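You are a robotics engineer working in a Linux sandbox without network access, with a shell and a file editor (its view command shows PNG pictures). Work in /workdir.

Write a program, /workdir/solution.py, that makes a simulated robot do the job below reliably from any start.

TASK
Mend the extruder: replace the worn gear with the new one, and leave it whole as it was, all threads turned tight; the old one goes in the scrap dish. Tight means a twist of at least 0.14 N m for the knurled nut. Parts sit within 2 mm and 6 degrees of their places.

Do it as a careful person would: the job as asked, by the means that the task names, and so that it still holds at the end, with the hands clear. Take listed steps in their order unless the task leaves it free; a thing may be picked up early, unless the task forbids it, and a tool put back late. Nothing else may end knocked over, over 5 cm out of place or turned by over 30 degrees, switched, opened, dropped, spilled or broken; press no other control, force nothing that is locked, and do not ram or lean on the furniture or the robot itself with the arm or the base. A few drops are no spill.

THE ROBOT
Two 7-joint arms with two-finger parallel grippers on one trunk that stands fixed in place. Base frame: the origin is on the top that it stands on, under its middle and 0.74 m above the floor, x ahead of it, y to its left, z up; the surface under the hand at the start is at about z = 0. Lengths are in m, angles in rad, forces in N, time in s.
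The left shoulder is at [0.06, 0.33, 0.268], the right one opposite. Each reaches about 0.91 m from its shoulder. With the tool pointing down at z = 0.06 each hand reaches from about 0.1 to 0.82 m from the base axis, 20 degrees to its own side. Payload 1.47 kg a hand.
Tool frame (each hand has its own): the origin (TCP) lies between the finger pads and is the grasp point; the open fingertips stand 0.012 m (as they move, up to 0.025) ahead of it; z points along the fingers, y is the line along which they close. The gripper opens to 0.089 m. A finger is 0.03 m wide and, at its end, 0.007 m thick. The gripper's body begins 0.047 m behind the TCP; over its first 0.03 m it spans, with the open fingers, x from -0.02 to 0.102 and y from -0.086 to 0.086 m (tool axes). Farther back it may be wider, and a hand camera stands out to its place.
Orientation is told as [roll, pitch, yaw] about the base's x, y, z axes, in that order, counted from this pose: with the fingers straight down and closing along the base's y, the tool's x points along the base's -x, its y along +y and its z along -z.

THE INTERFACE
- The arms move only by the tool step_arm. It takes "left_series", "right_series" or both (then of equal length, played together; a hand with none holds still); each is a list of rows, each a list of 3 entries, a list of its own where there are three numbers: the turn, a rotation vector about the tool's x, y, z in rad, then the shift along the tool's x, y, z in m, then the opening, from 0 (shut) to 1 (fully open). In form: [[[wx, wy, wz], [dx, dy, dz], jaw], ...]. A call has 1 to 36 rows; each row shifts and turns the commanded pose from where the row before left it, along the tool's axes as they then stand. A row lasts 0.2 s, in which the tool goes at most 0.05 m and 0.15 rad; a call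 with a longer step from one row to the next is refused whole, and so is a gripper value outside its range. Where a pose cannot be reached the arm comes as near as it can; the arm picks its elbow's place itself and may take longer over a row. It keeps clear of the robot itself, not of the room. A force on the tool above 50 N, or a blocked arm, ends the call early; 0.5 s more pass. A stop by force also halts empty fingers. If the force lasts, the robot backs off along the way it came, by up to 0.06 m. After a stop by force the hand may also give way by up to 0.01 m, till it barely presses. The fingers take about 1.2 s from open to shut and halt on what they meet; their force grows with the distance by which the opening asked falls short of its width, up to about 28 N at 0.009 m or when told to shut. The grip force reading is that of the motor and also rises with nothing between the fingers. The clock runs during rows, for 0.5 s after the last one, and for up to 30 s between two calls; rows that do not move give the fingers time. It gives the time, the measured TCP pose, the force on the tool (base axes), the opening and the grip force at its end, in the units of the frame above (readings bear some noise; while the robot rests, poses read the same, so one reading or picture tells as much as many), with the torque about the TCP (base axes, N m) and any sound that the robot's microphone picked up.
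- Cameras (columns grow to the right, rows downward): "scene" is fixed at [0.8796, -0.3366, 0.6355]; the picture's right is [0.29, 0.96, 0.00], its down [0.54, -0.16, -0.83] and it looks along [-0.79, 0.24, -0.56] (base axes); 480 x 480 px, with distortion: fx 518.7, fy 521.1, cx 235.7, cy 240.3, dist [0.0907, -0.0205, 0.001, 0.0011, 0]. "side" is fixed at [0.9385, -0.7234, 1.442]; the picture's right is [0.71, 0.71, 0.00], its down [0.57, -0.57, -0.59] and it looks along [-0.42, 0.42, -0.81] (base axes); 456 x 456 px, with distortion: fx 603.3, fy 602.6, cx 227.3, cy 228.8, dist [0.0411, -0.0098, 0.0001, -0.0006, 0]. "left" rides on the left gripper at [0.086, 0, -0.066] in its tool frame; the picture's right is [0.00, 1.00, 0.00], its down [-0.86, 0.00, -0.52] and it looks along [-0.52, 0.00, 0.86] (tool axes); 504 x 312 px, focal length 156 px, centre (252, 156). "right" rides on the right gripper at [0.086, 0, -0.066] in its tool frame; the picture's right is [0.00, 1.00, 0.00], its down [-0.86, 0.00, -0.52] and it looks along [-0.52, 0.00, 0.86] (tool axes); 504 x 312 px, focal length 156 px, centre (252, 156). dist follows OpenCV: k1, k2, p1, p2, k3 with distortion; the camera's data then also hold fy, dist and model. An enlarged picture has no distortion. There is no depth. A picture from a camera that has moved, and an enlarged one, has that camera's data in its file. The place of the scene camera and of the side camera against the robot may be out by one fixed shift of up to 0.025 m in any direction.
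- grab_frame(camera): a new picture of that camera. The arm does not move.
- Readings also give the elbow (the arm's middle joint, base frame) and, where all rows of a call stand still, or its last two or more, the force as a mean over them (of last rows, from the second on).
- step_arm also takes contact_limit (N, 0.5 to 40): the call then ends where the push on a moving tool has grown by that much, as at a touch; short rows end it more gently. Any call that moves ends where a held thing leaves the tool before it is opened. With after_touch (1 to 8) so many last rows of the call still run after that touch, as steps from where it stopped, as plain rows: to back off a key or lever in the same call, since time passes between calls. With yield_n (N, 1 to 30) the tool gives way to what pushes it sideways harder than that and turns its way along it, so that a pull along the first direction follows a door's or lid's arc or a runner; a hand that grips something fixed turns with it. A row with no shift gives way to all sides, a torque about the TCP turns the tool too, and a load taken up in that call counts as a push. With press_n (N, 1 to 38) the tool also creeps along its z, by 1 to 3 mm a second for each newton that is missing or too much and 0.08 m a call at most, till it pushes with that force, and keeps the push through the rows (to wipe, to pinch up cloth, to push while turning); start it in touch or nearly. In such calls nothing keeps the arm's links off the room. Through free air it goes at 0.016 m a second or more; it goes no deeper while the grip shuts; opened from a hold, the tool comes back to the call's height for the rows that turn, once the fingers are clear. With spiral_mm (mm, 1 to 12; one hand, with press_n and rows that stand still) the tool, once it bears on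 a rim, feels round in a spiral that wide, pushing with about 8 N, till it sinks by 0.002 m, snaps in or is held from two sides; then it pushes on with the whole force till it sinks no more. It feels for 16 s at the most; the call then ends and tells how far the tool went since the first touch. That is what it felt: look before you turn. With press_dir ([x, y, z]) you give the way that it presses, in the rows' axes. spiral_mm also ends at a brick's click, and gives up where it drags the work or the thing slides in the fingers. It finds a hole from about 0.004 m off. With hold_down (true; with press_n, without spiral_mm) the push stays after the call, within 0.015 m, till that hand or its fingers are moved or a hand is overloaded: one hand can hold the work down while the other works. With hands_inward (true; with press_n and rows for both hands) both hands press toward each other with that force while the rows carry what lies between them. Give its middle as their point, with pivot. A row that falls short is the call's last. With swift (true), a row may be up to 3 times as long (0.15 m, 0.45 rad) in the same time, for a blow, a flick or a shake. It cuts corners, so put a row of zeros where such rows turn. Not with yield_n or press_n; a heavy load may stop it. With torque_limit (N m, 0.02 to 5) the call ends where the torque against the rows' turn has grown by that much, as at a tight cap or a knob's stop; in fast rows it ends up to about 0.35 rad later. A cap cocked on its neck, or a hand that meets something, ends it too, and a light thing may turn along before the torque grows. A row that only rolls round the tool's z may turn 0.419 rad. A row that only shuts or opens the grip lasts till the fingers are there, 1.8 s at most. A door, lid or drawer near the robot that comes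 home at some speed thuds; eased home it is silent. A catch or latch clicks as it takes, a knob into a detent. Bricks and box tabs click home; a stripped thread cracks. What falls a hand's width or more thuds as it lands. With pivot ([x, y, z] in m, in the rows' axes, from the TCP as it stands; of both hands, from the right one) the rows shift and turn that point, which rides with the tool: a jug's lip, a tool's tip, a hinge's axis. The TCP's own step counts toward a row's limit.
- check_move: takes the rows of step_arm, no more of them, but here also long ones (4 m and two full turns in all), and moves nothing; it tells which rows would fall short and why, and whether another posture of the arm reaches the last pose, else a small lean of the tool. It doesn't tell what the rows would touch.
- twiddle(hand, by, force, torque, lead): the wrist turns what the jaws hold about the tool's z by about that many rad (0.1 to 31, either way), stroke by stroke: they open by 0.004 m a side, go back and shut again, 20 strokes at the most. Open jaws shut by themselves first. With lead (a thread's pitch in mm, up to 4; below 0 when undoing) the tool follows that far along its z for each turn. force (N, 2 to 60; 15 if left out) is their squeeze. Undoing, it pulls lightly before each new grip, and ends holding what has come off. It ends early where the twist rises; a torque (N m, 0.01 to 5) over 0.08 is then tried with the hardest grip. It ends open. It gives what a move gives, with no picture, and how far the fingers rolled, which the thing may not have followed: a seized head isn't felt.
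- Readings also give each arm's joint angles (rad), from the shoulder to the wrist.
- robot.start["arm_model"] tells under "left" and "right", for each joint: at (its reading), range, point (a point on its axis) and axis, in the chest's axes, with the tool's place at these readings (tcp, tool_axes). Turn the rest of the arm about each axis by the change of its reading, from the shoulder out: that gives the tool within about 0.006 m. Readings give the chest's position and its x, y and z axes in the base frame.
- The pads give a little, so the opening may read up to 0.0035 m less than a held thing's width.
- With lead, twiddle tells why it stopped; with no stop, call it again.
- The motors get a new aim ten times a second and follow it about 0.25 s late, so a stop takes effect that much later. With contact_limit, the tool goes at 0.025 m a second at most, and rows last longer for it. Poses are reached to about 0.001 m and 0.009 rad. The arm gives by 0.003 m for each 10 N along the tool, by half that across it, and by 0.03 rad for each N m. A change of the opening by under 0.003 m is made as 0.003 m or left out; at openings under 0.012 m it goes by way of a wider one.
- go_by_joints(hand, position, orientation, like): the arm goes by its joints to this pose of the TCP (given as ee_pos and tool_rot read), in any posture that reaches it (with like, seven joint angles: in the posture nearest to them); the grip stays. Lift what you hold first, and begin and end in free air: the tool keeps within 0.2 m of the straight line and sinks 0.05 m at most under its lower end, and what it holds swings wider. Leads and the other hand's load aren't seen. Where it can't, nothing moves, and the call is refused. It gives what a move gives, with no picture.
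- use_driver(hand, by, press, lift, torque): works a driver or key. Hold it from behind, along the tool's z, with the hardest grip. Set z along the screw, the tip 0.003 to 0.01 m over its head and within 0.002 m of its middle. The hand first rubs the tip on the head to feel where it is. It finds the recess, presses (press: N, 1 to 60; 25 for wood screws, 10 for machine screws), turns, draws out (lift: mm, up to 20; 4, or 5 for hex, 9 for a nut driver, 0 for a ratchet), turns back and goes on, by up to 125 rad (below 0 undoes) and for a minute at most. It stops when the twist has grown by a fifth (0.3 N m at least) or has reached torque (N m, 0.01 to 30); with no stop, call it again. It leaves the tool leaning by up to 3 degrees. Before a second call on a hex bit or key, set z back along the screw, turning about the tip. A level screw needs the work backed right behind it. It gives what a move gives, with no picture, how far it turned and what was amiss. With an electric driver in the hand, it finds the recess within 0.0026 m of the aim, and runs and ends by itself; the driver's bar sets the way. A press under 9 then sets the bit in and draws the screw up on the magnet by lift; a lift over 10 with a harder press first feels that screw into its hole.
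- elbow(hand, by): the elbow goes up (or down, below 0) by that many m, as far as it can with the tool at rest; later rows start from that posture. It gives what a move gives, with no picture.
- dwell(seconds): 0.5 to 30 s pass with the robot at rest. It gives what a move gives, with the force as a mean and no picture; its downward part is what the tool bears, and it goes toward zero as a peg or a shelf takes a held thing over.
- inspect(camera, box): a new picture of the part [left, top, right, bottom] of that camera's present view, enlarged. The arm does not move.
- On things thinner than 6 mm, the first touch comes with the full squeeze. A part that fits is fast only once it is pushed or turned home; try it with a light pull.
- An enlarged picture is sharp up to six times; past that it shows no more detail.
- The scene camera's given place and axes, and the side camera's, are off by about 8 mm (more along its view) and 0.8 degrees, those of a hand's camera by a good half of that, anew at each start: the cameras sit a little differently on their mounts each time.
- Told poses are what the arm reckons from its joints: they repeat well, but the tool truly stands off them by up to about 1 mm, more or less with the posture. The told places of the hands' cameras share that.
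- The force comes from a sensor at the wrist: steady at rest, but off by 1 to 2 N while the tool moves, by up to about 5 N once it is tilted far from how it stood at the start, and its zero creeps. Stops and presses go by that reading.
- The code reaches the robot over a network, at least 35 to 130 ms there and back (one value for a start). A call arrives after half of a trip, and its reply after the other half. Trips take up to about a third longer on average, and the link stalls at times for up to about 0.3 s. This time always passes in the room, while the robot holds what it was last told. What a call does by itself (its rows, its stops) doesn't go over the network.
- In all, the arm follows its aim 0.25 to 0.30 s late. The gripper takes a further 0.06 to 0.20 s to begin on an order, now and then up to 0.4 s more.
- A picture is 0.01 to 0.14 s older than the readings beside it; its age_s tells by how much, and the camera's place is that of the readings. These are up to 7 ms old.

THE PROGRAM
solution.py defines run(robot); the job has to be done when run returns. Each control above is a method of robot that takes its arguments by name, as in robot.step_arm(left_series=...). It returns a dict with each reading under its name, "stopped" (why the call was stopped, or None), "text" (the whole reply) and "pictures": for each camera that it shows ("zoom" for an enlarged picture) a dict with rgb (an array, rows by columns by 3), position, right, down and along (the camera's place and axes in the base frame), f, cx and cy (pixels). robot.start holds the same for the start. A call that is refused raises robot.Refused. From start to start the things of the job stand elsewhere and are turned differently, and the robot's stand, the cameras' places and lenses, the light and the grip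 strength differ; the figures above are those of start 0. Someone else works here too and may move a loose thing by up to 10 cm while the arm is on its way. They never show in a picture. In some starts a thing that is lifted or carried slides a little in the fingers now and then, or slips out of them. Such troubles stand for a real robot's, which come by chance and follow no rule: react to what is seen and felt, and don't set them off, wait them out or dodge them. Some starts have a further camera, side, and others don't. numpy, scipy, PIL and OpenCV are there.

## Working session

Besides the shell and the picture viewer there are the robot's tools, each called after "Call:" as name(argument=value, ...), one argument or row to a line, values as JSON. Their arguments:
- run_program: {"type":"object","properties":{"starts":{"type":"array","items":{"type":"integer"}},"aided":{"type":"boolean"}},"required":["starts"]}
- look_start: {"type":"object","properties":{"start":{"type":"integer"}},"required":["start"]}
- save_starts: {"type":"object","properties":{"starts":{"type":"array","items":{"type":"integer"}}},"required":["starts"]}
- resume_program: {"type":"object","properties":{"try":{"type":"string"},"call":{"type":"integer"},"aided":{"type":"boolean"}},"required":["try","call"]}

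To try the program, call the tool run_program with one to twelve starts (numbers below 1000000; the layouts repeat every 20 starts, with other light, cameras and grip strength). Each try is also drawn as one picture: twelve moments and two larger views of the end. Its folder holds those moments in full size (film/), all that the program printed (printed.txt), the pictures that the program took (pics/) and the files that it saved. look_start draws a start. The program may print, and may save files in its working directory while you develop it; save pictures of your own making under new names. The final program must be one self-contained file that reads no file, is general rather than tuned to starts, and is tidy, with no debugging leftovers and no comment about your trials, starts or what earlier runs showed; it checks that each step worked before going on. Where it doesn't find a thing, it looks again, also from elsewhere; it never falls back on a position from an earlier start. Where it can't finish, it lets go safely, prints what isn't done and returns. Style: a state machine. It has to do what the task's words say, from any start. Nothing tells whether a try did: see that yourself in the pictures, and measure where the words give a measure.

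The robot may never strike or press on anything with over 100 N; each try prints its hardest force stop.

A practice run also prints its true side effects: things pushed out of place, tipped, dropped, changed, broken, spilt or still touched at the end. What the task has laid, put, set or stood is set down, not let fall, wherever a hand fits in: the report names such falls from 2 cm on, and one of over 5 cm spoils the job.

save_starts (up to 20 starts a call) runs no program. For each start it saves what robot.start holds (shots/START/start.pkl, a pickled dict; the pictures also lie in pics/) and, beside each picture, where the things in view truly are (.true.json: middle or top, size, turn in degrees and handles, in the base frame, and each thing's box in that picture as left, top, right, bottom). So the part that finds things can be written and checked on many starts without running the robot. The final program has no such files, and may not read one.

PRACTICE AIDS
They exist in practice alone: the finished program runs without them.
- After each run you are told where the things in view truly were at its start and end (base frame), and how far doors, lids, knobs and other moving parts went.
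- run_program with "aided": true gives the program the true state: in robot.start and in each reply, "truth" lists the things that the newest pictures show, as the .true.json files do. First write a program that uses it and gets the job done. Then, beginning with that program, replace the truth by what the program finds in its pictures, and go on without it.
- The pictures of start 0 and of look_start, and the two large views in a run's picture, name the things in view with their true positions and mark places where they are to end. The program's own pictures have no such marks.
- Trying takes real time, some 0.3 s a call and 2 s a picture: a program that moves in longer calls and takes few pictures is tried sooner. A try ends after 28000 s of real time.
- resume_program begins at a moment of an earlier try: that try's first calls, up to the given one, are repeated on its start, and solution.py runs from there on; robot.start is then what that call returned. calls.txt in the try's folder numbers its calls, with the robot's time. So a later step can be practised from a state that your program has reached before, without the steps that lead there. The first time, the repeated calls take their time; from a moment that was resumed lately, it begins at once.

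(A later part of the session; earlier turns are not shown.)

```bash
cd /workdir; cat src/a_head.py src/b_shapes.py; cat src/f_cell.py
```

```text
"""Mend the extruder: nuts and cover off, worn gear to the scrap dish, new gear in, cover on, nuts tight.

One hand does the work. Its camera is first calibrated on the cover. Parts are found by fitting
models of their edges to enlarged pictures, on the table as well as between the fingers.
Lengths are in metres; a pose is a 4 x 4 matrix; a part's origin is the middle of its top face.
"""
from collections import Counter, namedtuple
from contextlib import suppress
from enum import Enum
from itertools import chain, cycle, islice, product

import cv2
import numpy as np
from scipy import ndimage
from scipy.spatial import KDTree
from scipy.spatial.transform import Rotation

MM = 0.001
TURN = 2 * np.pi
X, Y, UP = np.eye(3)
ZERO = np.zeros(3)


# ---------------------------------------------------------------- poses

def rotvec(v):
    return cv2.Rodrigues(np.asarray(v, float))[0]


def turn_of(R):
    return Rotation.from_matrix(R[:3, :3]).as_rotvec()


def pose(at=(0, 0, 0), yaw=0.0, R=None):
    T = np.eye(4)
    T[:3, :3] = rotvec(UP * yaw) if R is None else R
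    T[:3, 3] = at
    return T


def apply(T, points):
    return np.asarray(points) @ T[:3, :3].T + T[:3, 3]


def place(T):
    return T[:3, 3].copy()


def heading(T):
    return np.arctan2(-T[0, 1], T[1, 1])


def tilt(T):
    return np.arccos(np.clip(T[2, 2], -1, 1))


def righted(T, by):
    """The pose turned by that angle toward the upright."""
    return pose(place(T), R=rotvec(unit(np.cross(T[:3, 2], UP)) * by) @ T[:3, :3])


def mean_pose(poses):
    poses = np.array(poses)
    return pose(poses[:, :3, 3].mean(0), R=Rotation.from_matrix(poses[:, :3, :3]).mean().as_matrix())


def length(v):
    return np.linalg.norm(v, axis=-1)


def unit(v):
    return v / (length(v)[..., None] + 1e-12)


def flat(v):
    return np.asarray(v) * (1, 1, 0)


def radial(angle):
    return np.stack([np.cos(angle), np.sin(angle), np.zeros_like(angle)], -1)


def wrap(angle, period=TURN):
    return (angle + period / 2) % period - period / 2


def outside(value, least, most=np.inf):
    """How far the value lies outside that range."""
    return abs(value - np.clip(value, least, most))


inverse = np.linalg.inv


# ---------------------------------------------------------------- the parts' edges
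# An edge model takes the camera's place in the part's frame and gives points with their tangents.

STUD_X, STUD_TOP, STUD_RADIUS = 37 * MM, 5 * MM, 2.5 * MM
PIN_X, PIN_TOP = 6 * MM, -11.7 * MM
COVER_HALF = np.array([46, 23]) * MM
COVER_HEIGHT = 8 * MM
NUT_HEIGHT, GEAR_HEIGHT = 13 * MM, 17 * MM
GEAR_SEAT = np.array([PIN_X, 0, -9 * MM])


def join(*edges):
    return tuple(np.concatenate(column) for column in zip(*edges))


def ring(centre, radius, count, phase=0.0):
    out = radial((np.arange(count) + phase) * TURN / count)
    return centre + radius * out, np.cross(UP, out)


def line(a, b, step):
    a, b = np.asarray(a, float), np.asarray(b, float)
    count = max(2, round(length(b - a) / step))
    return a + np.outer((np.arange(count) + 0.5) / count, b - a), np.tile(unit(b - a), (count, 1))


def box(half, z, step, corner=1.5 * MM):
    hx, hy = half
    sides = [((hx, corner - hy, z), (hx, hy - corner, z)), ((hx - corner, hy, z), (corner - hx, hy, z))]
    return join(*(line(np.multiply(a, s), np.multiply(b, s), step)
                  for a, b in sides for s in ((1, 1, 1), (-1, -1, 1))))


def teeth(count, root, tip, stations):
    """Both flanks of every tooth; root and tip are (radius, half width)."""
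    out = radial(np.arange(count) * TURN / count)
    side = np.cross(UP, out)
    return join(*((out * (root[0] + s * (tip[0] - root[0])) + sign * side * (root[1] + s * (tip[1] - root[1])),
                   unit(out * (tip[0] - root[0]) + sign * side * (tip[1] - root[1])))
                  for s in stations for sign in (1, -1)))


def rod(a, b, radius, eye, step):
    """The two outlines of a cylinder as seen from the eye."""
    a, b = np.asarray(a, float), np.asarray(b, float)
    side = radius * unit(np.cross(b - a, eye - (a + b) / 2))
    return join(line(a + side, b + side, step), line(a - side, b - side, step))


def facing(edges, eye, least=0.5):
    """The points of a round outline on the side toward the eye."""
    keep = unit(flat(edges[0])) @ unit(eye) > least * length(flat(unit(eye))) + 0.1
    return edges[0][keep], edges[1][keep]


def lowered(edges, depth):
    return edges[0] - depth * UP, edges[1]


def cover_edges(eye):
    points, along = top = box(COVER_HALF, 0, 2 * MM)
    near = ((eye - points) * np.cross(along, UP)).sum(1) > 0.01
    windows = [ring(X * x, 9 * MM, 24) for x in (-13 * MM, 13 * MM)]
    return join(top, lowered((points[near], along[near]), COVER_HEIGHT), *windows)


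class Wheel:
    """A toothed disc with a hub under it; root and tip are a tooth's (radius, half width)."""

    def __init__(self, count, root, tip, thickness, hub, height, bore):
        self.thickness, self.hub, self.height, self.bore = thickness, hub, height, bore
        self.radius = (root[0] + tip[0]) / 2
        self.rim = self.flanks = teeth(count, root, tip, (0.35, 0.65))
        if tip[1]:
            lands = [ring(0, root[0] + 0.16 * MM, count, 0.5), ring(0, tip[0] - 0.25 * MM, count)]
            self.rim, self.flanks = join(self.flanks, *lands), (np.zeros((0, 3)),) * 2
        self.ridges = join(ring(0, root[0], count, 0.5), ring(0, tip[0], count))
        self.turns = np.arange(5) * TURN / count / 5
        self.hull = np.concatenate([ring(0, tip[0], 24)[0], ring(-UP * thickness, tip[0], 24)[0],
                                    ring(-UP * height, hub, 24)[0]])

    def rough(self, eye):
        circle = ring(0, self.radius, 44)
        return self.seen_from(eye, circle, circle, 20)

    def edges(self, eye):
        return self.seen_from(eye, self.rim, self.flanks, 40)

    def seen_from(self, eye, rim, far_rim, count):
        rise, down = unit(eye + UP * self.thickness / 2)[2], -UP * self.thickness
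        bore, collar = ring(0, self.bore, count), ring(-UP * self.height, self.hub, count)
        if rise > 0.45:
            return join(rim, lowered(facing(far_rim, eye), self.thickness), bore)
        if rise < -0.45:
            return join(lowered(rim, self.thickness), facing(far_rim, eye), lowered(bore, self.height), collar)
        near = facing(rim, eye, 0)
        parts = [near, lowered(near, self.thickness), rod(ZERO, down, self.radius, eye, 1.5 * MM),
                 *(line(p, p + down, 3 * MM) for p in facing(self.ridges, eye, 0.3)[0])]
        if rise < 0.2:
            parts += [facing(collar, eye, 0), rod(down, -UP * self.height, self.hub, eye, MM)]
        if abs(rise) > 0.2:
            parts += [lowered(bore, self.height * (rise < 0)),
                      lowered(facing(rim, eye * (-1, -1, 1), 0), self.thickness * (rise < 0))]
        return join(*parts)


NUT_SHAPE = Wheel(24, (10.37 * MM, 1.3 * MM), (11.07 * MM, 0), 10 * MM, 6.6 * MM, NUT_HEIGHT, 2.75 * MM)
GEAR_SHAPE = Wheel(34, (15.77 * MM, 1.25 * MM), (18.2 * MM, 0.25 * MM), 8 * MM, 6 * MM, GEAR_HEIGHT, 2.6 * MM)


def stud_edges(eye, at=ZERO, foot=0.5 * MM):
    """A stud that stands at that point of the cover's top, from the height foot upward."""
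    return join(rod(at + foot * UP, at + (STUD_TOP - 0.8 * MM) * UP, STUD_RADIUS, eye, 0.5 * MM),
                ring(at + STUD_TOP * UP, 1.7 * MM, 12))


def frame_edges(eye):
    """The opened extruder. Its origin is where the middle of the cover's top belongs."""
    tubes = [rod((a * MM, 8.5 * MM, -23 * MM), (b * MM, 8.5 * MM, -23 * MM), 2 * MM, eye, 2 * MM)
             for a, b in ((-52, -7), (19, 52))]
    studs = [stud_edges(eye, X * x, -7 * MM) for x in (-STUD_X, STUD_X)]
    return join(*studs, *tubes,
                ring(np.array([6, 13.5, -19.7]) * MM, 5.5 * MM, 24),
                ring(np.array([PIN_X, 0, PIN_TOP]), 1.7 * MM, 16),
                box((45 * MM, 22.5 * MM), -26.5 * MM, 4 * MM))


# ---------------------------------------------------------------- looking for, taking and placing things

CLEAR = 0.145
NEAREST, FARTHEST = 0.36, 0.67
CELL = 5 * MM
SEATED = 1.5 * MM
LEANED_IN, LAID_BACK = -0.2, 1.2
AIMS = [*ring(0, 0.8 * MM, 6)[0], *ring(0, 1.7 * MM, 10)[0]]


def look_up(cells, values, points):
    return ndimage.map_coordinates(values, np.moveaxis(points - cells[0, 0], -1, 0)[:2] / CELL, order=0)


class Thing:
    """A part; seen and seen_held are the shares of its edges that must show on the table and in the fingers."""

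    def __init__(self, name, kind, colour=None, seen=SEEN, seen_held=SEEN):
        self.name, self.kind, self.colour, self.seen, self.seen_held = name, kind, colour, seen, seen_held
        self.aims = cycle(AIMS)
        self.pose = None
        self.yaw = None
        self.bad_yaws = []
        self.strayed = self.raked = False


class Bench:
    """The working hand with what it knows about the things on the table."""

    def __init__(self, hand, extruder, board, dish):
        self.hand, self.board, self.dish = hand, board, dish
        self.frame = Thing('extruder', FRAME, seen=0.45)
        self.cover = Thing('cover', COVER, 'red')
        self.nuts = [Thing('nut', NUT), Thing('nut', NUT)]
        self.old_gear = Thing('worn gear', GEAR, 'tan', seen_held=0.45)
        self.new_gear = Thing('new gear', GEAR, 'plain')
        self.frame.pose = extruder
        self.table = 0.0
        self.room = self.inland = None
        self.bad_spots = []
        self.held = self.grip = None

    # ---- moving

    def fly(self, goal):
        """Goes over the goal at a height that clears everything; gives the pose that it is meant to end in."""
        hand = self.hand
        if hand.tool[2, 3] < CLEAR - 5 * MM:
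            hand.rise(CLEAR - hand.tool[2, 3])
        over = raised(goal, max(0, CLEAR - goal[2, 3]))
        hand.travel(over)
        if hand.unwind():
            hand.travel(over)
        if not hand.is_at(over):
            hand.move(pose(place(over), R=hand.tool[:3, :3]))
            hand.travel(pose(place(hand.tool), R=over[:3, :3]))
            hand.travel(over)
        return over

    def carry(self, goal):
        """Like fly, but no higher than the held thing has to be, so that it cannot fall far."""
        hand, kind, points = self.hand, self.held.kind, self.obstacles(self.held)

        def passes(tool):
            at = foot(kind, tool @ self.grip)
            gap = np.maximum(length(flat(points - at)) - length(kind.half), at[2] - points[:, 2]).min()
            return min(gap, at[2] - self.table - 0.02, clearance(tool, hand.width, points)) > 0.012
        way, levels = hand.arc_to(goal, 0.015), np.arange(min(hand.tool[2, 3], goal[2, 3]), CLEAR, 5 * MM)
        places = np.array([place(T) for T in way])
        known = (look_up(*self.room, places) > 0) | (length(flat(places - place(self.frame.pose))) < 0.115)
        needed = [next((z for z in levels if sure and passes(at_height(T, z))), CLEAR) for T, sure in zip(way, known)]
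        needed, rows = ndimage.maximum_filter1d(needed, 3), np.arange(len(way))
        needed[[0, -1]] = np.maximum(needed, places[:, 2])[[0, -1]]
        way = [at_height(T, z) for T, z in zip(way, (needed - 0.03 * abs(rows[:, None] - rows)).max(1))]
        way = hand.line_to(way[0], 0.03) + way[1:]
        if not hand.could_play(steps_through([*way[:-1:len(way) // 30 + 1], way[-1]])):
            return self.fly(goal)
        hand.follow(way)
        return way[-1] if hand.is_at(way[-1]) else self.fly(goal)

    def go(self, goal):
        """Up, across and, feeling for obstacles, down."""
        hand = self.hand
        over = self.fly(goal) if self.held is None or self.room is None else self.carry(goal)
        if goal[2, 3] < over[2, 3] - MM:
            if not hand.is_at(over):
                raise Trouble('the hand cannot reach the place')
            if not hand.move(goal, 0.01, contact_limit=6):
                raise Trouble(f'on the way down: {hand.stopped}')

    def within_reach(self, at):
        """The nearest place that suits the arm; close in and high up, its elbow would stand out behind."""
        out, nearest = flat(at - self.hand.shoulder), NEAREST + 0.4 * np.clip(at[2] - CLEAR, 0, 0.08)
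        at = at + unit(out) * (np.clip(length(out), nearest, FARTHEST) - length(out))
        for post, distance in ((self.hand.other_shoulder, 0.26), (ZERO, 0.2)):
            at = at + unit(flat(at - post)) * max(0, distance - length(flat(at - post)))
        return at

    def beyond_reach(self, at):
        return length(self.within_reach(at) - at)

    def hover(self, at, height, wrist=0.0):
        at = self.within_reach(flat(at) + UP * height)
        self.go(pointing_down(at, self.hand.yaw_for(at, wrist)))

    def obstacles(self, but):
        """Points on top of all that the hand must keep off."""
        frame = [box(np.array([x, y]) * MM, z * MM, 6 * MM)[0]
                 for x, y, z in ((53, 23, -21), (43, 27, -62), (60, 43, -75))]
        frame += [ring(np.array([-16.4, 0, -9.5]) * MM, 6 * MM, 6)[0], np.outer((-1, 1), X * STUD_X) + UP * STUD_TOP]
        robot = [ring(UP * 0.03, 0.075, 24)[0], ring(UP, 0.05, 24)[0], ring(self.hand.other_shoulder, 0.12, 48)[0]]
        points = [apply(self.frame.pose, np.concatenate(frame)), *robot]
        if self.dish is not None:
            points.append(apply(self.dish, box((DISH_SIZE / 2,) * 2, 5 * MM, 4 * MM)[0]))
        for thing in self.things(but):
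            points.append(apply(thing.pose, box(thing.kind.half, 0, 5 * MM)[0]))
        return np.concatenate(points)

    def things(self, but):
        return [thing for thing in (self.cover, self.old_gear, self.new_gear, *self.nuts)
                if thing is not but and thing.pose is not None]

    def leeway(self, tool, opening, points):
        """How far the hand keeps off the points, and its wrist inside the arm's reach."""
        wrist = apply(tool, -UP * HAND_LENGTH)
        return min(clearance(tool, opening, points), FARTHEST + 0.03 - length(flat(wrist - self.hand.shoulder)),
                   length(flat(wrist - self.hand.other_shoulder)) - 0.24)

    def easiest(self, thing, tools, opening=None, axis=UP):
        """Of these tool poses, the one with most room and least strain whose fingers close across the axis."""
        points = self.obstacles(thing)

        def merit(tool):
            yaw = heading(tool)
            wrist = abs(self.hand.wrist_for(place(tool), yaw))
            return (min(self.leeway(tool, opening or thing.kind.opening, points), 0.012) / MM
                    - 0.5 * wrist - 100 * (wrist > WRIST_LIMIT) - 100 * abs(tool[:3, 1] @ axis)
                    + 30 * min(tool[2, 0], 0) - (0 if thing.yaw is None else abs(wrap(yaw - thing.yaw)))
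                    - 8 * sum(abs(wrap(yaw - bad, np.pi)) < 0.7 for bad in thing.bad_yaws))
        return max(tools, key=merit)

    def grasp_for(self, thing):
        """The hand leans with a leaning thing, but only so far."""
        turns, lean = (0, np.pi) if thing.kind is COVER else np.arange(36) * TURN / 36, tilt(thing.pose)
< truncated lines 366-514 >
...)
        bare = np.zeros(cells.shape[:2], bool)
        for wrist in (-1.6, 0, 1.6):
            self.hover(place(self.frame.pose), 0.24, wrist)
            view = self.hand.look()
            tone = np.log(sample(cv2.GaussianBlur(view.rgb, (0, 0), 1), view.project(cells)) + 8)
            grey = (np.ptp(tone, axis=2) < 0.35) & (tone.min(2) > np.log(50))
            tone -= np.median(tone[grey], axis=0)
            smooth = length(np.dstack(np.gradient(tone.mean(2)))) < 0.06
            bare |= smooth & (np.ptp(tone, axis=2) < 0.1) & (abs(tone.mean(2)) < 0.6)
        room = ndimage.distance_transform_edt(np.pad(bare, 1))[1:-1, 1:-1] * CELL
        areas = ndimage.label(room > 0.02)[0]
        beside = areas[(length(flat(cells - place(self.frame.pose))) < 0.11) & (cells[..., 0] < self.frame.pose[0, 3])]
        self.room = cells, room * np.isin(areas, beside[beside > 0])
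        beyond = ndimage.distance_transform_edt(np.pad(self.room[1] == 0, ((0, 30), (0, 0)), constant_values=True))
        self.inland = ndimage.distance_transform_edt(beyond * CELL < 0.14)[:-30] * CELL - 0.12

    def room_for(self, thing):
        """The table's cells, and how far each is from anything but that thing."""
        if self.room is None:
            self.map_table()
        cells, room = self.room
        for other in self.things(thing):
            room = np.minimum(room, length(flat(cells - place(other.pose))) - length(other.kind.half))
        for spot in self.bad_spots:
            room = np.minimum(room, length(flat(cells - spot)))
        return cells, room

    def free_spot(self, thing):
        """A bare place near the extruder, well in from the edge, with room for the thing and the fingers."""
        cells, room = self.room_for(thing)
        away, reach, beside = (length(flat(cells - point))
                               for point in (place(self.frame.pose), self.hand.shoulder, self.hand.other_shoulder))
        need = length(thing.kind.half) + 0.02
        cost = (abs(away - 0.115 - need) + 2 * outside(self.inland, 0.08) + 2 * outside(room, need + 0.025)
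                + 4 * (outside(away, 0.125, 0.27) + outside(reach, 0.37, 0.59) + outside(cells[..., 0], 0.26))
                + 20 * (outside(room, need) + outside(reach, 0.3, FARTHEST) + outside(beside, 0.23)))
        return cells.reshape(-1, 3)[cost.argmin()]

    def free_lanes(self, thing):
        """Bare spots, the best first, each with a yaw at which the hand has room to lie back across the arm."""
        cells, room = self.room_for(thing)
        suits = (room > 0.035) & (length(flat(cells - self.hand.other_shoulder)) > 0.33)
        spots = cells[::3, ::3][suits[::3, ::3]]
        wrists = np.tile((-2.2, -1.9, -1.6, -1.3, 1.3, 1.6, 1.9, 2.2), len(spots))
        spots = spots.repeat(8, axis=0)
        yaws, out = self.hand.yaw_for(spots, wrists), flat(spots - self.hand.shoulder)
        lanes = spots + np.array([0, 0.05, 0.1, 0.15])[:, None, None] * radial(yaws)
        clear = KDTree(flat(self.obstacles(thing))).query(flat(spots + 0.24 * radial(yaws) - 0.04 * unit(out)))[0]
        spare = np.minimum(look_up(cells, room, lanes).min(0) - 0.05, clear - 0.11)
        cost = (-np.minimum(spare, 0.015) + 0.01 * abs(abs(wrists) - 1.5) + 0.02 * abs(length(out) - 0.45)
                + outside(length(out), 0.37, 0.59) + 0.4 * outside(length(flat(spots - place(self.frame.pose))), 0.2))
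        return [(spots[i], yaws[i]) for i in np.argsort(cost)[:60:6] if spare[i] > -0.02]

    def way_out(self, thing):
        """The shift that brings the thing farthest into the open; a long one has to end on the bare table."""
        at, points = foot(thing.kind, thing.pose), self.obstacles(thing)
        ways = np.concatenate([ring(0, far, 24)[0] for far in (0.015, 0.04, 0.065)])
        walls = KDTree(flat(points[points[:, 2] > at[2] + 3 * MM]))
        gaps = walls.query(flat(at) + np.linspace(0, 1, 9)[:, None, None] * ways)[0]
        room, beyond = look_up(*self.room_for(thing), at + ways), [self.beyond_reach(end) for end in at + ways]
        barred = (gaps.min(0) < np.minimum(gaps[0] - 3 * MM, 0.05)) | ((length(ways) > 0.02) & (room < 0.02))
        return ways[(np.minimum(gaps[-1], 0.07) + 2 * np.minimum(room, 0.04) - 3 * np.array(beyond) - barred).argmax()]

    # ---- handling

    def close_on(self, thing):
        self.hand.grip(0)
        if abs(self.hand.width - thing.kind.width) > 2.5 * MM:
            raise Trouble(f'the fingers closed to {self.hand.width / MM:.0f} mm, not on the {thing.name}')

    def approach(self, thing, grasp):
        hand = self.hand
        hand.grip(thing.kind.opening)
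        self.go(grasp @ pose(-0.025 * UP))
        if not hand.move(grasp, 5 * MM, contact_limit=4) and length(place(hand.tool) - place(grasp)) > 1.5 * MM:
            raise Trouble(f'a finger met something beside the {thing.name}')

    def surround(self, thing, grasp):
        """Brings the open fingers round the thing and centres them on it."""
        hand, before = self.hand, place(thing.pose)
        self.approach(thing, grasp)
        if not self.see(thing, 6 * MM) or has_fallen(thing.pose):
            raise Trouble(f'the {thing.name} does not stand between the fingers')
        grasp = pose(place(thing.pose) - before) @ grasp
        if length(place(grasp) - place(hand.tool)) > 0.7 * MM:
            hand.move(grasp, 2 * MM, contact_limit=4)

    def lift(self, thing):
        """Draws the gripped thing gently off whatever it sits on."""
        grip = inverse(self.hand.tool) @ thing.pose
        free = raised(self.hand.tool, 0.02)
        if not any(self.hand.move(free, 3 * MM, contact_limit=5) for _ in range(2)):
            raise Trouble(f'the {thing.name} does not come free')
        self.held, self.grip = thing, grip
        self.measure_grip()

    def rake_out(self, thing):
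        """Drags the thing into the open under the shut fingertips."""
        hand, way, at = self.hand, self.way_out(thing), crown(thing.kind, thing.pose)
        touch = self.easiest(thing, [pointing_down(at, yaw, pitch) @ pose((x, 0, -FINGERTIP))
                                     for yaw in np.arange(24) * TURN / 24 for pitch in (0, 0.3, -0.3, 0.6)
                                     for x in (0, 0.01, -0.01)], opening=MM)
        hand.grip(0)
        self.go(raised(touch, 0.02))
        if not hand.move(raised(touch, -0.01), 2 * MM, contact_limit=2):
            down = (hand.tool[:3, :3].T @ -UP).tolist()
            hand.move(pose(way) @ hand.tool, 3 * MM, press_n=5 if thing.kind is COVER else 3, press_dir=down)
            thing.pose = pose(way) @ thing.pose
        hand.rise(0.03, 5 * MM)

    def is_awkward(self, thing, grasp):
        return bool(thing.bad_yaws) or self.leeway(grasp, thing.kind.opening, self.obstacles(thing)) < -2 * MM

    def take(self, thing, grasp, reach):
        """Grips and lifts the thing; a yaw of the hand that fails is shunned the next time."""
        low = foot(thing.kind, thing.pose)[2] < self.table + 0.025
        thing.raked = thing.strayed and low and not thing.raked and self.is_awkward(thing, grasp)
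        if thing.raked:
            self.rake_out(thing)
            raise Trouble(f'the {thing.name} lay hemmed in')
        thing.bad_yaws.append(heading(grasp))
        reach(thing, grasp)
        self.close_on(thing)
        thing.bad_yaws.clear()
        self.lift(thing)

    def pick(self, thing, unless=lambda: False):
        """Takes the thing up, unless it turns out that it can stay; tells whether it is in hand."""
        if self.held is not thing:
            self.find(thing)
            if not unless():
                self.take(thing, self.grasp_for(thing), self.surround)
        return self.held is thing

    def measure_grip(self):
        """Checks that the thing is still held, and sees how it lies between the fingers."""
        hand, thing = self.hand, self.held
        if hand.width < thing.kind.width - 4 * MM:
            raise Trouble(f'the {thing.name} has slipped out')
        view = self.look_at(thing.kind, hand.tool @ self.grip, 6 * MM)
        guess = hand.tool @ self.grip
        fit = pin_down(view, thing.kind, guess)
        if fit.quality < CLEARLY_SEEN - 0.1:
            leans = np.outer(np.arange(-5, 6) * 0.1, hand.tool[:3, 1])
            fit = best([fit, pin_down(view, thing.kind, guess, 7 * MM, 8 * MM, leans)])
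        if fit.quality > thing.seen_held:
            self.grip = inverse(hand.tool) @ fit.pose
        return fit.quality > thing.seen_held

    def release(self, spare=None):
        thing, self.held = self.held, None
        thing.pose, thing.yaw = self.hand.tool @ self.grip, heading(self.hand.tool)
        self.hand.grip(thing.kind.opening if spare is None else thing.kind.width + spare)

    def tool_for(self, at, yaw):
        """The tool's pose, with that yaw, that holds the thing level with the middle of its top at that place."""
        T = pointing_down(ZERO, yaw) @ self.grip
        return pose(at, R=righted(T, min(tilt(T), 0.45))[:3, :3]) @ inverse(self.grip)

    def set_down(self, spot, yaws, spare=None):
        """Lowers the held thing till it touches, and lets go."""
        hand, thing = self.hand, self.held
        at = spot + UP * thing.kind.height
        yaw = heading(self.easiest(thing, [self.tool_for(at, yaw) for yaw in yaws]))
        self.go(raised(self.tool_for(at, yaw), 0.035))
        self.measure_grip()
        goal = self.tool_for(at, yaw)
        for limit in (3, 6):
            if hand.move(raised(goal, -10 * MM), 3 * MM, contact_limit=limit):
                self.measure_grip()
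                raise Trouble(f'nothing bears the {thing.name} there')
            if hand.tool[2, 3] < goal[2, 3] + 8 * MM:
                break
        else:
            self.room = None
            raise Trouble(f'the {thing.name} met something before it was down')
        self.release(spare)
        hand.rise(0.04, 0.01)

    def park(self, thing):
        """Stands the thing on a bare spot of the table, if it does not stand on the table yet."""
        if not self.pick(thing, unless=lambda: thing.pose[2, 3] < self.table + thing.kind.height + 4 * MM):
            return
        self.bad_spots.append(self.free_spot(thing))
        self.set_down(self.bad_spots[-1], heading(self.hand.tool) + np.arange(24) * TURN / 24)
        self.bad_spots.pop()
        if not self.see(thing) or tilt(thing.pose) > 0.15:
            raise Trouble(f'the {thing.name} does not stand where it was put')

    def tip(self, thing):
        """Gives a fallen nut or gear a quarter turn: takes it from above and sets it down with the hand laid back.

        One that cannot be taken in the way that this needs is set down as it is, in a roomier place.
        """
        hand, kind, T = self.hand, thing.kind, thing.pose
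        thing.yaw = np.arctan2(-T[1, 2], -T[0, 2])
        grasp = self.grasp_for_fallen(thing, [LEANED_IN])
        turnable = (T[2, 2] < -0.7 or grasp[:3, 0] @ T[:3, 2] > 0) and not self.is_awkward(thing, grasp)
        if not turnable:
            grasp = self.grasp_for_fallen(thing, (LEANED_IN, 0, 0.3, 0.6))
            self.bad_spots.append(foot(kind, T))
        lanes = self.free_lanes(thing)
        if not lanes:
            raise Trouble(f'there is no room to turn the {thing.name} over')
        self.take(thing, grasp, self.approach)
        plans = [(*lane, LAID_BACK) for lane in lanes if turnable]
        for spot, yaw, pitch in plans + [(*lanes[0], np.arcsin(grasp[2, 0]))]:
            down = standing(kind, pointing_down(ZERO, yaw, pitch) @ self.grip, spot) @ inverse(self.grip)
            upright, laid = (pointing_down(flat(place(down)) + UP * 0.08, yaw, angle) for angle in (0, pitch))
            self.go(upright)
            if hand.could_play(steps_through([hand.tool, laid, down])):
                break
        hand.move(laid)
        hand.move(raised(down, 0.012), 0.01, contact_limit=6)
        hand.move(raised(down, -2 * MM), 2 * MM, contact_limit=3)
        self.release(6 * MM)
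        hand.rise(0.03, 5 * MM)
        hand.move(laid)
        hand.move(upright)
        thing.pose = standing(kind, thing.pose if abs(thing.pose[2, 2]) < 0.7 else pose(), spot)

    def aim(self, at, yaw):
        """Brings the middle of the held thing's top to that place, as the camera sees it."""
        for _ in range(3):
            self.hand.ease_to(self.tool_for(at, yaw))
            self.measure_grip()
            if length(flat(at - place(self.hand.tool @ self.grip))) < 0.45 * MM:
                return

    def height_over(self, at):
        return (self.hand.tool @ self.grip)[2, 3] - at[2]

    def thread_on(self, seat, yaw, rim, further=0, spiral=False, holds=None):
        """Feels for the pin or stud: in the middle, then in a spiral or at so many further places around it.

        The thing rides at height rim over its seat till it drops on, or holds.
        """
        hand, thing = self.hand, self.held
        self.go(self.tool_for(seat + UP * (rim + 4 * MM), yaw))
        for offset in chain([ZERO], islice(thing.aims, further)):
            self.aim(seat + offset + UP * (rim + 1.5 * MM), yaw)
            hand.rise(rim - 4 * MM - self.height_over(seat), MM, contact_limit=3)
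            if spiral and self.height_over(seat) > rim - 2 * MM:
                hand.play([(ZERO, ZERO)] * 3, press_n=8, spiral_mm=3)
            if holds() if holds else self.height_over(seat) < rim - 2 * MM:
                return
            hand.rise(rim + 3 * MM - self.height_over(seat), 2 * MM)
        raise Trouble(f'the {thing.name} does not find its way on')

    def push_home(self, seat, wiggle=0.0):
        """Slides the threaded thing down on to its seat, giving way to what pushes it aside."""
        hand = self.hand
        for attempt, limit in enumerate((4, 5, 6, 8, 8, 10)):
            hand.rise(-2 * MM - self.height_over(seat), 2 * MM, contact_limit=limit)
            self.measure_grip()
            if self.height_over(seat) < SEATED:
                return
            hand.move(pose(flat(hand.force) * 0.2 * MM) @ hand.tool @ pose(yaw=wiggle * (-1) ** (attempt // 2)))
        raise Trouble(f'the {self.held.name} sticks {self.height_over(seat) / MM:.0f} mm over its seat')

    def recover(self):
        """Gets the hand out of trouble and up into free air, with what it still holds."""
        hand = self.hand
        if self.held is not None and hand.width < self.held.kind.width - 4 * MM:
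            self.held.strayed = True
            self.release()
        if self.held is None:
            hand.grip(min(max(hand.opening, hand.width + 8 * MM), FULL_OPENING))
        if hand.tool[2, 3] < CLEAR and not hand.rise(CLEAR - hand.tool[2, 3], 5 * MM, contact_limit=8):
            if self.held is not None and hand.tool[2, 3] < CLEAR - 0.02:
                self.release()
            hand.rise(CLEAR - hand.tool[2, 3], 5 * MM, contact_limit=15)
```

```bash
cd /workdir; ls runs/062_start139; cat runs/062_start139/printed.txt | head -50; grep -n "STATE\|TROUBLE" runs/062_start139/log.txt | cut -c1-160; cat dev/log.py
```

```text
calls.txt
film
film.png
log.txt
pics
printed.txt
room14.png
solution.py
v
park_nut: stopped in row 20 (right hand): the held thing left the tool; the commanded pose is now the measured one
fit_cover: stopped in row 23 (right hand): the held thing left the tool; the commanded pose is now the measured one
fit_cover: the cover lay hemmed in
fit_cover: stopped in row 11 (right hand): the held thing left the tool; the commanded pose is now the measured one
fit_cover: the cover lay hemmed in
The extruder is mended.
3:    0.0 STATE survey 0 min elbow x 0.0581
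18:    2.2 STATE calibrate 0 min elbow x 0.0581
57:   42.7 STATE undo_nut 0 min elbow x -0.0109
119:  163.7 STATE park_nut 0 min elbow x -0.0109
130:  175.8 STATE undo_nut 1 min elbow x -0.0109
194:  291.5 STATE park_nut 1 min elbow x -0.0109
199:  296.2 TROUBLE park_nut Trouble('stopped in row 20 (right hand): the held thing left the tool; the commanded pose is now the measured one')
200:  296.2 STATE recover 1 min elbow x -0.0109
204:  302.6 STATE park_nut 1 min elbow x -0.0109
228:  329.9 STATE park_cover 0 min elbow x -0.0109
252:  354.9 STATE scrap_gear 0 min elbow x -0.0109
281:  389.9 STATE scrap_gear 0 min elbow x -0.0311
288:  396.9 STATE fit_gear 0 min elbow x -0.0311
337:  443.4 STATE fit_cover 0 min elbow x -0.0311
352:  464.4 TROUBLE fit_cover Trouble('stopped in row 23 (right hand): the held thing left the tool; the commanded pose is now the measured one')
353:  464.4 STATE recover 0 min elbow x -0.0311
357:  468.1 STATE fit_cover 0 min elbow x -0.0311
387:  509.4 TROUBLE fit_cover Trouble('the cover lay hemmed in')
388:  509.4 STATE recover 0 min elbow x -0.064
391:  514.6 STATE fit_cover 0 min elbow x -0.064
406:  532.8 TROUBLE fit_cover Trouble('stopped in row 11 (right hand): the held thing left the tool; the commanded pose is now the measured one')
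407:  532.8 STATE recover 0 min elbow x -0.064
411:  536.8 STATE fit_cover 0 min elbow x -0.064
431:  570.2 TROUBLE fit_cover Trouble('the cover lay hemmed in')
432:  570.2 STATE recover 0 min elbow x -0.064
435:  575.2 STATE fit_cover 0 min elbow x -0.064
474:  610.6 STATE start_nut 0 min elbow x -0.064
521:  658.9 STATE tighten_nut 0 min elbow x -0.064
573:  755.2 STATE start_nut 1 min elbow x -0.064
611:  793.4 STATE tighten_nut 1 min elbow x -0.064
663:  889.8 STATE inspect 0 min elbow x -0.064
679:  898.7 STATE let_go 1 min elbow x -0.064
680:  898.7 STATE withdraw 1 min elbow x -0.064


# ======================= development logging (not part of the final program)
import pickle, time, functools, traceback, os
np.set_printoptions(precision=4,suppress=True,linewidth=200)
_LOG=open('log.txt','w'); _S={'t':0,'n':0,'ex':1,'job':None,'fmax':0}
os.makedirs('v',exist_ok=True)
def ps(T): return f"{np.round(place(T)*1000,2)} yaw {np.degrees(heading(T)):.1f} tilt {np.round(np.degrees(T[:2,2]),1)}"
def log(*a): print(f"{_S['t']:7.1f}",*a,file=_LOG,flush=True)
def _wrap(cls,name,after=None,before=None):
    f=getattr(cls,name) if isinstance(cls,type) else cls[name]
    @functools.wraps(f)
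    def g(*a,**k):
        if before: before(*a,**k)
        r=f(*a,**k)
        if after: after(r,*a,**k)
        return r
    if isinstance(cls,type): setattr(cls,name,g)
    else: cls[name]=g
def _read(r,h,reply):
    _S['t']=reply['clock']; e=reply[h.side+'_elbow']; _S['ex']=min(_S['ex'],e[0]); h.q=np.array(reply[h.side+'_joint angles']); h.text=reply['text']
    extra=[l for l in reply['text'].split('\n') if l and not l.startswith(('left','right','chest','clock','stopped'))]
    log('     .',h.side[0],np.round(place(h.tool)*1000,1),f'y{heading(h.tool):.2f} wr{h.wrist:.2f} q3 {h.q[2]:.2f} ex{e[0]:.2f} F',h.force,'Tz',reply[h.side+'_wrist_torque'][2],'w',h.width,(h.stopped or '').split('; the commanded')[0].replace('the force on the tool changed by as much as was asked','FORCE')[:130],str(extra)[:200] if extra else '')
_wrap(Hand,'read',_read)
def _look(v,h,*a):
    _S['n']+=1; v.n=_S['n']; _S['v']=v
    cv2.imwrite(f"v/{v.n:04d}.png",v.rgb[:,:,::-1].astype(np.uint8))
    pickle.dump(dict(f=v.f,cx=v.centre[0]+.5,cy=v.centre[1]+.5,position=place(v.told),right=v.told[:3,0],down=v.told[:3,1],along=v.told[:3,2],mount=h.mount),open(f"v/{v.n:04d}.pkl",'wb'))
_wrap(Hand,'look',_look)
def _kn(k): return 'NUT' if k is NUT else 'GEAR' if k is GEAR else 'COVER' if k is COVER else 'FRAME'
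_wrap(Bench,'accept',lambda r,b,t,v,f: log('   accept',t.name,f'v{v.n}',r,f'q{f.quality:.2f}',ps(f.pose)))
_wrap(Bench,'measure_grip',lambda r,b: log('   grip',b.held.name,f"v{_S['n']}",r,f"q{_S['q']:.2f}",ps(FLIP@b.grip),'| at',np.round(place(b.hand.tool@b.grip)*1000,2)))
def _pd(r,v,k,*a,**kw): _S['q']=r.quality
_wrap(globals(),'pin_down',_pd)
_wrap(globals(),'detect',lambda r,v,k,*a,**kw: log('   detect',_kn(k),f'v{v.n}',f'q{r.quality:.2f}',ps(r.pose)))
_wrap(globals(),'calibrate',lambda r,V,F: log('   calibrated',np.round(place(r[0])*1000,2),turn_of(r[0]),ps(r[1]),f'misfit {r[2]:.2f}'))
_wrap(globals(),'patch',lambda r,v,c,*a: log('   patch',c,f"v{getattr(v,'n',0)}",f'q{r.quality:.2f}',ps(r.pose) if r.pose is not None else ''))
_wrap(Bench,'free_spot',lambda r,b,t: log('   spot',t.name,r))
_wrap(Bench,'map_table',lambda r,b: cv2.imwrite(f"room{_S['n']}.png",np.clip(b.room[1]*2500+60*(b.room[1]>0),0,255).astype(np.uint8)))
_wrap(Bench,'aim',None,lambda b,at,yaw: log('  AIM',np.round(at*1000,2)))
_wrap(Bench,'thread_on',lambda r,b,seat,*a,**k: log('  caught at',round(b.height_over(seat)*1000,2)),lambda b,seat,*a,**k: log('  THREAD_ON',np.round(seat*1000,2)))
_wrap(Bench,'push_home',lambda r,b,seat,*a,**k: log('  home at',round(b.height_over(seat)*1000,2)))
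_wrap(Bench,'hunt',None,lambda b,t,near: log('  HUNT',t.name,near))
_wrap(Hand,'free_turn',lambda r,h,w: abs(r-(w-h.wrist))>.01 and log('   LIMITED',w,r))
_wrap(Hand,'unwind',lambda r,h: r and log('   UNWOUND',h.joints))
_wrap(Job,'takes_thread',lambda r,j: log('   takes',r),lambda j: log('   touch at',round(j.bench.height_over(j.nut_seat(j.stud))*1000,2)))
_wrap(Job,'find_stud',lambda r,j,*a: log('   stud',np.round(r*1000,2),'by cover',np.round(j.nut_seat(j.stud)*1000,2)))
def _scr(r,j):
    v=_S['v']; inside=apply(j.bench.dish,grid((X,0.03,2*MM),(Y,0.03,2*MM))); r_,g,b=sample(v.rgb,v.project(inside)[None])[0].T
    log('   scrapped',r,f'v{v.n}',round(np.mean((r_>g)&(r_>1.4*b)),3))
_wrap(Job,'is_scrapped',_scr)
def _before(j,action):
    log('STATE',action.__name__,j.stud,'min elbow x',_S['ex'])
    hs=j.hands; rb=j.robot
    try:
        j.robot=None
        for h in hs: h.robot=None
        pickle.dump((j,action.__name__),open(f"state_{_S['t']:07.1f}_{action.__name__}.pkl",'wb'))
    finally:
        j.robot=rb
        for h in hs: h.robot=rb
_attempt=Job.attempt
def _attempt2(j,action):
    log('STATE',action.__name__,j.stud,'min elbow x',_S['ex'])
    @functools.wraps(action)
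    def a():
        try: return action()
        except Exception as e: log('TROUBLE',action.__name__,repr(e)); raise
    return _attempt(j,a)
Job.attempt=_attempt2
_wrap(globals(),'mean_pose',lambda r,P: log('   camera',np.round(place(r)*1000,2),np.round(np.std([place(T) for T in P],0)*1000,2)))
NOMINAL=pose((0.0863, 0, -0.0655), R=rotvec(Y * -0.5443) @ rotvec(UP * TURN / 4))
_wrap(Bench,'carry',None,lambda b,g: log('  CARRY',b.held.name,np.round(place(b.hand.tool)*1000),'->',np.round(place(g)*1000)))
_wrap(Bench,'fly',None,lambda b,g: b.held is not None and log('  FLY',b.held.name))
_wrap(Hand,'follow',None,lambda h,P,**k: len(P)>4 and not k and log('     z',[int(T[2,3]*1000) for T in P]))
```

```bash
cd /workdir; grep -n "accept cover\|grip cover\|accept extruder\|calibrated\|THREAD_ON\|HUNT" runs/062_start139/log.txt | sed 's/  */ /g' | cut -c1-150; sed -n 135,300p src/f_cell.py
```

```text
49: 29.7 calibrated [-1.26 -3.71 -1.27] [0.0014 0.0045 0.0041] [206.3 31.15 82.7 ] yaw 28.9 tilt [ 0. -0.1] misfit 0.72
60: 45.9 accept cover v15 True q0.89 [206.69 31.1 82.65] yaw 29.1 tilt [ 0.2 -0.3]
134: 178.7 accept cover v29 True q0.89 [205.84 29.16 82.8 ] yaw 31.0 tilt [ 0.2 -0.2]
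232: 333.0 accept cover v46 True q0.97 [206.47 29. 82.89] yaw 30.0 tilt [ 0.4 -0. ]
237: 338.5 accept cover v47 True q0.94 [206.77 29.12 83.08] yaw 30.0 tilt [0.4 0. ]
241: 343.3 grip cover v48 True q0.94 [ -0.05 -0.18 -17.9 ] yaw 179.9 tilt [-0.7 0.1] | at [206.7 28.12 102.8 ]
246: 348.5 grip cover v49 True q0.98 [ 0.05 -0.19 -18.03] yaw 179.9 tilt [-0.7 0. ] | at [ 380.12 -175.34 41.12]
251: 354.9 accept cover v50 True q0.95 [ 380.7 -174.52 6.38] yaw 30.0 tilt [0.4 0.1]
289: 396.9 HUNT new gear [0.2673 0.225 0.006 ]
310: 422.5 accept extruder v68 True q0.88 [206.45 29.22 82.79] yaw 30.0 tilt [0. 0.]
312: 422.5 THREAD_ON [211.65 32.22 73.79]
335: 443.4 accept extruder v74 True q0.80 [205.73 29.16 82.79] yaw 30.0 tilt [0. 0.]
340: 446.1 accept cover v76 True q0.99 [ 380.53 -174.95 6.5 ] yaw 29.9 tilt [0.4 0. ]
345: 454.5 accept cover v77 True q0.95 [ 380.89 -174.45 6.87] yaw 30.1 tilt [0.2 0.1]
348: 458.7 grip cover v78 True q0.98 [ 0.06 -0.17 -16.71] yaw -179.9 tilt [-0.5 0. ] | at [ 380.44 -173.96 27.11]
360: 468.9 accept cover v79 False q0.25 [157.79 -10.82 125.88] yaw 25.5 tilt [9. 7.3]
361: 468.9 HUNT cover [ 0.1527 -0.0011 0.1274]
365: 471.8 accept cover v81 False q0.69 [200.65 48.81 21.4 ] yaw 29.6 tilt [ 3. -2.]
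367: 471.8 accept cover v82 False q0.59 [232.48 36.99 -1.39] yaw 119.9 tilt [ 4.3 -1.6]
369: 471.8 accept cover v83 False q0.55 [199.49 54.21 50.54] yaw 29.9 tilt [-3. 7.1]
371: 471.8 accept cover v84 False q0.50 [220.88 34.79 49.63] yaw 29.5 tilt [-0.5 4.2]
373: 471.8 accept cover v85 False q0.60 [213.18 30.5 49.84] yaw 29.6 tilt [-0.5 3.9]
376: 485.2 accept cover v87 True q0.84 [ 72.6 -98.79 6.16] yaw 50.5 tilt [0.2 0.3]
379: 490.1 accept cover v88 True q1.00 [ 72.78 -97.27 6.58] yaw 50.5 tilt [0.4 0.4]
393: 515.9 accept cover v89 True q1.00 [129.29 -64.38 7.11] yaw 50.7 tilt [0.3 0.2]
398: 524.8 accept cover v90 True q0.88 [130.21 -64.31 7.34] yaw 50.7 tilt [0.1 0.1]
402: 529.8 grip cover v91 True q0.94 [ 0.08 -0.18 -17.49] yaw -179.8 tilt [-0. 0.1] | at [129.24 -64.37 26.7 ]
414: 537.7 accept cover v92 False q0.23 [159.33 -29.4 109.06] yaw 34.0 tilt [1.2 5. ]
415: 537.7 HUNT cover [ 0.1477 -0.0162 0.1119]
419: 540.5 accept cover v94 True q0.74 [149.99 -35.83 12.31] yaw 122.1 tilt [-11.2 -6.9]
422: 552.0 accept cover v95 True q0.96 [149.78 -35.67 11.79] yaw 122.1 tilt [-11.4 -6.9]
438: 579.1 accept cover v96 True q0.98 [168.66 -68.26 12. ] yaw 121.6 tilt [-10.9 -7.2]
443: 587.9 accept cover v97 True q0.94 [168.51 -69.2 11.87] yaw 121.8 tilt [-10.9 -7.1]
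447: 592.8 grip cover v98 True q0.95 [ 0.42 -0.18 -17.76] yaw 0.4 tilt [-0.1 -0.3] | at [168.14 -69.24 31.21]
451: 596.8 accept extruder v99 True q0.65 [206.98 28.95 82.79] yaw 29.9 tilt [0. 0.]
452: 596.8 grip cover v100 True q0.96 [ 0.34 -0.23 -17.74] yaw 0.4 tilt [-0.1 -0.3] | at [153.97 -0.28 126.99]
453: 596.8 THREAD_ON [206.98 28.95 82.79]
460: 601.1 grip cover v101 True q0.93 [ 0.35 -0.2 -17.76] yaw 0.5 tilt [-0. -0.4] | at [207.09 29.45 97.72]
462: 602.3 grip cover v102 True q0.96 [ 0.34 -0.2 -17.74] yaw 0.5 tilt [-0.1 -0.5] | at [206.6 28.33 97.41]
464: 603.5 grip cover v103 True q0.94 [ 0.33 -0.19 -17.73] yaw 0.5 tilt [-0.1 -0.5] | at [206.98 28.98 97.47]
468: 607.4 grip cover v104 True q0.95 [ 0.3 -0.19 -17.7 ] yaw 0.5 tilt [-0.1 -0.5] | at [207.39 29.38 83.42]
473: 610.6 accept cover v105 True q0.96 [207.04 29.33 83.14] yaw -150.2 tilt [ 0.2 -0. ]
477: 612.6 accept cover v106 True q0.98 [206.85 29.31 83.32] yaw -150.2 tilt [ 0.1 -0.3]
503: 641.1 THREAD_ON [174.95 10.62 95.79]
576: 756.8 accept cover v124 True q0.91 [205.79 28.49 82.54] yaw -148.7 tilt [ 0.2 -0.2]
595: 776.9 THREAD_ON [237.12 46.97 95.79]
666: 891.6 accept cover v141 True q0.90 [206.89 28.54 82.93] yaw -149.6 tilt [ 0.3 -0.4]
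671: 894.4 accept cover v143 True q0.90 [207.36 28.32 82.99] yaw -149.7 tilt [ 0.2 -0.4]
        def merit(tool):
            yaw = heading(tool)
            wrist = abs(self.hand.wrist_for(place(tool), yaw))
            return (min(self.leeway(tool, opening or thing.kind.opening, points), 0.012) / MM
                    - 0.5 * wrist - 100 * (wrist > WRIST_LIMIT) - 100 * abs(tool[:3, 1] @ axis)
                    + 30 * min(tool[2, 0], 0) - (0 if thing.yaw is None else abs(wrap(yaw - thing.yaw)))
                    - 8 * sum(abs(wrap(yaw - bad, np.pi)) < 0.7 for bad in thing.bad_yaws))
        return max(tools, key=merit)

    def grasp_for(self, thing):
        """The hand leans with a leaning thing, but only so far."""
        turns, lean = (0, np.pi) if thing.kind is COVER else np.arange(36) * TURN / 36, tilt(thing.pose)
        T = righted(thing.pose, lean if lean < 0.04 else max(0, lean - 0.25))
        grasps = [T @ pose(UP * thing.kind.above, turn) @ FLIP for turn in turns]
        return self.easiest(thing, grasps, axis=thing.pose[:3, 2] if lean > 0.25 else UP)

    def grasp_for_fallen(self, thing, pitches):
        """The fingers close across the disc and end just over whatever it lies on."""
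        kind, T = thing.kind, thing.pose
        in_fingers = np.array([-7 if T[2, 2] > -0.7 else -5, 0, 18]) * MM
        grasps = [pointing_down(middle(kind, T), yaw, pitch) @ pose(-in_fingers)
                  for yaw in thing.yaw + np.arange(24) * TURN / 24 for pitch in pitches]
        grasp = self.easiest(thing, grasps, axis=T[:3, 2])
        floor = max(foot(kind, T)[2], self.table) + MM
        return raised(grasp, max(0, floor - apply(grasp, FINGER_CORNERS)[:, 2].min()))

    # ---- looking

    def look_at(self, kind, T, margin):
        return self.hand.look(around(T, kind.half + margin, min(kind.height, 0.03), 5 * MM))

    def accept(self, thing, view, fit):
        """Takes the fit for the thing's pose if it is good and is not another thing's."""
        on_side = abs(fit.pose[2, 2]) < 0.5
        if fit.quality < thing.seen - 0.13 * on_side:
            return False
        if thing.colour not in (None, colour_of(view, thing.kind, fit.pose)):
            return False
        if thing.kind is NUT and any(other.kind is NUT and length(place(other.pose) - place(fit.pose)) < 0.015
                                     for other in self.things(thing)):
            return False
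        turned = thing.kind is COVER and fit.pose[:3, 0] @ thing.pose[:3, 0] < 0
        thing.pose = fit.pose @ pose(yaw=np.pi * turned)
        return True

    def see(self, thing, span=0.012):
        """Looks from where the hand is whether the thing lies about where it was."""
        kind, view = thing.kind, self.look_at(thing.kind, thing.pose, span)
        if kind is FRAME:
            return self.accept(thing, view, pin_down(view, FRAME, thing.pose, span, play=STANDING))
        fit = pin_down(view, kind, thing.pose, 3 * MM)
        if fit.quality < CLEARLY_SEEN:
            guesses = [pose(place(thing.pose), heading(thing.pose)), thing.pose][:1 + (tilt(thing.pose) > 0.1)]
            fit = best([fit, detect(view, kind, guesses, span, 0.02 if thing.strayed else 4 * MM)])
        return self.accept(thing, view, either_way_up(view, kind, fit) if thing.strayed else fit)

    def study(self, thing, near):
        """Looks from three sides for a nut or gear that may lie any way up with its foot at about that place."""
        kind, at, views = thing.kind, flat(near) + UP * max(self.table, near[2] - 0.012), []
        for wrist in np.array([2, 0, -2]) * np.copysign(1, self.hand.wrist):
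            self.hover(at, CLEAR, wrist)
            views.append(self.hand.look(around(pose(at), kind.half + 0.02, 0, kind.width)))
        return self.accept(thing, views[1], triangulate(views, kind, at))

    def search_round(self, thing, station):
        """Takes an enlarged look at whatever resembles the thing round that point of the table."""
        kind, step = thing.kind, 2 * MM
        view = self.hand.look(around(pose(station), (0.09, 0.09)))
        heights = [0.0] if kind is FRAME else [3 * MM]
        if kind is not FRAME and length(flat(station - place(self.frame.pose))) < 0.12:
            heights += [0.06, 0.08]
        likely = TILTS[:2 if kind is GEAR else 1]
        guesses = [T for z in heights for T in rests(kind, view.onto(view.project(station), self.table + z), likely)]
        tried, doubtful = [], []
        for guess in search([view], kind.rough, guesses, grid((X, 0.08, step), (Y, 0.08, step)), step, keep=20):
            at = foot(kind, guess.pose)
            if guess.quality > 0.3 and len(tried) < 5 and all(length(at - other) > 0.015 for other in tried):
                tried.append(at)
                close = self.look_at(kind, guess.pose, 0.012)
                fit = either_way_up(close, kind, detect(close, kind, rests(kind, at), 9 * MM, 0.012))
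                if not has_fallen(fit.pose) and self.accept(thing, close, fit):
                    return True
                if fit.quality > 0.38:
                    doubtful.append(foot(kind, fit.pose))
        if not kind.wheel:
            return False
        doubtful += [at - UP * kind.half[0] for at in lumps(view, station + UP * kind.half[0], kind.half[0])]
        strange = [at for at in doubtful if all(length(at - place(other.pose)) > 0.03 for other in self.things(thing))]
        return any(self.study(thing, at) for at in strange[:3])

    def hunt(self, thing, near):
        """Searches the table outward from a point, from one side and then from two others."""
        stations = grid((X, 0.4, 0.12), (Y, 0.6, 0.12)) + flat(near) + UP * self.table
        stations = [at for at in stations[np.argsort(length(stations - near), kind='stable')]
                    if 0.03 < at[0] < 0.58 and self.beyond_reach(at) < 0.16]
        for wrist, count in ((0, 9), (2, 9), (-2, None), (0, None)):
            for station in stations[:count]:
                self.hover(station, 0.2, wrist)
                if self.search_round(thing, station):
                    return
        raise Lost(f'the {thing.name} is nowhere to be seen')

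    def see_from_above(self, thing):
        if has_fallen(thing.pose):
            return self.study(thing, foot(thing.kind, thing.pose))
        self.go(pointing_down(flat(place(thing.pose)) + UP * CLEAR, heading(self.grasp_for(thing))))
        return self.see(thing)

    def find(self, thing):
        """Ends with the thing the right way up and its pose freshly seen."""
        if thing.pose is None:
            self.hunt(thing, place(self.board))
        for _ in range(6):
            before = middle(thing.kind, thing.pose)
            if not self.see_from_above(thing):
                self.hunt(thing, before)
                if length(middle(thing.kind, thing.pose) - before) > 6 * MM:
                    thing.strayed, thing.bad_yaws = True, []
                    if not has_fallen(thing.pose):
                        continue
            if not has_fallen(thing.pose):
                return
            self.tip(thing)
        raise Trouble(f'the {thing.name} is not clearly seen standing')

    def find_frame(self):
        """Measures the opened extruder, with the camera well ahead of whatever the hand holds."""
        for turn in (0, np.pi / 2, -np.pi / 2):
            yaw = self.along_frame() + turn
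            self.go(pointing_down(flat(place(self.frame.pose)) + UP * CLEAR, yaw) @ pose(-0.06 * X))
            if self.see(self.frame, 6 * MM):
                return
        self.hunt(self.frame, place(self.frame.pose))
        raise Trouble('the extruder has been moved')

    def along_frame(self):
        yaws = heading(self.frame.pose) + np.array([0, np.pi])
        return yaws[abs(self.hand.wrist_for(place(self.frame.pose), yaws)).argmin()]

    def find_colour(self, colour, z, size, near):
        """Brings the camera straight over a coloured thing and measures it from there."""
        def over(height, wrist):
            return apply(pointing_down(flat(near) + UP * height, self.hand.yaw_for(near, wrist)), -0.06 * X)
        wrists = sorted((0, 1.5, 2.3, -1.5), key=lambda wrist: self.beyond_reach(over(0.16, wrist)))
        for height, wrist in product((0.16, 0.28), wrists):
            for _ in range(3):
                self.hover(over(height, wrist), height, wrist)
                fit = patch(self.hand.look(), colour, z, size)
                if fit.quality < 0.3:
                    break
                moved, near = length(flat(place(fit.pose) - near)), place(fit.pose)
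                if moved < 0.035:
                    fit = patch(self.hand.look(around(fit.pose, (0.07, 0.07))), colour, z, size)
                    if fit.quality > 0.75:
                        return fit.pose
                    break
        raise Trouble(f'no {colour} thing of the right size is to be seen')

    def map_table(self):
        """Notes for each cell of the table how far it is from anything else, and how far from the table's edge."""
        cells = (grid((X, 0.3, CELL), (Y, 0.5, CELL)) + (0.3, 0, self.table)).reshape(121, 201, 3)
        bare = np.zeros(cells.shape[:2], bool)
        for wrist in (-1.6, 0, 1.6):
            self.hover(place(self.frame.pose), 0.24, wrist)
            view = self.hand.look()
            tone = np.log(sample(cv2.GaussianBlur(view.rgb, (0, 0), 1), view.project(cells)) + 8)
```

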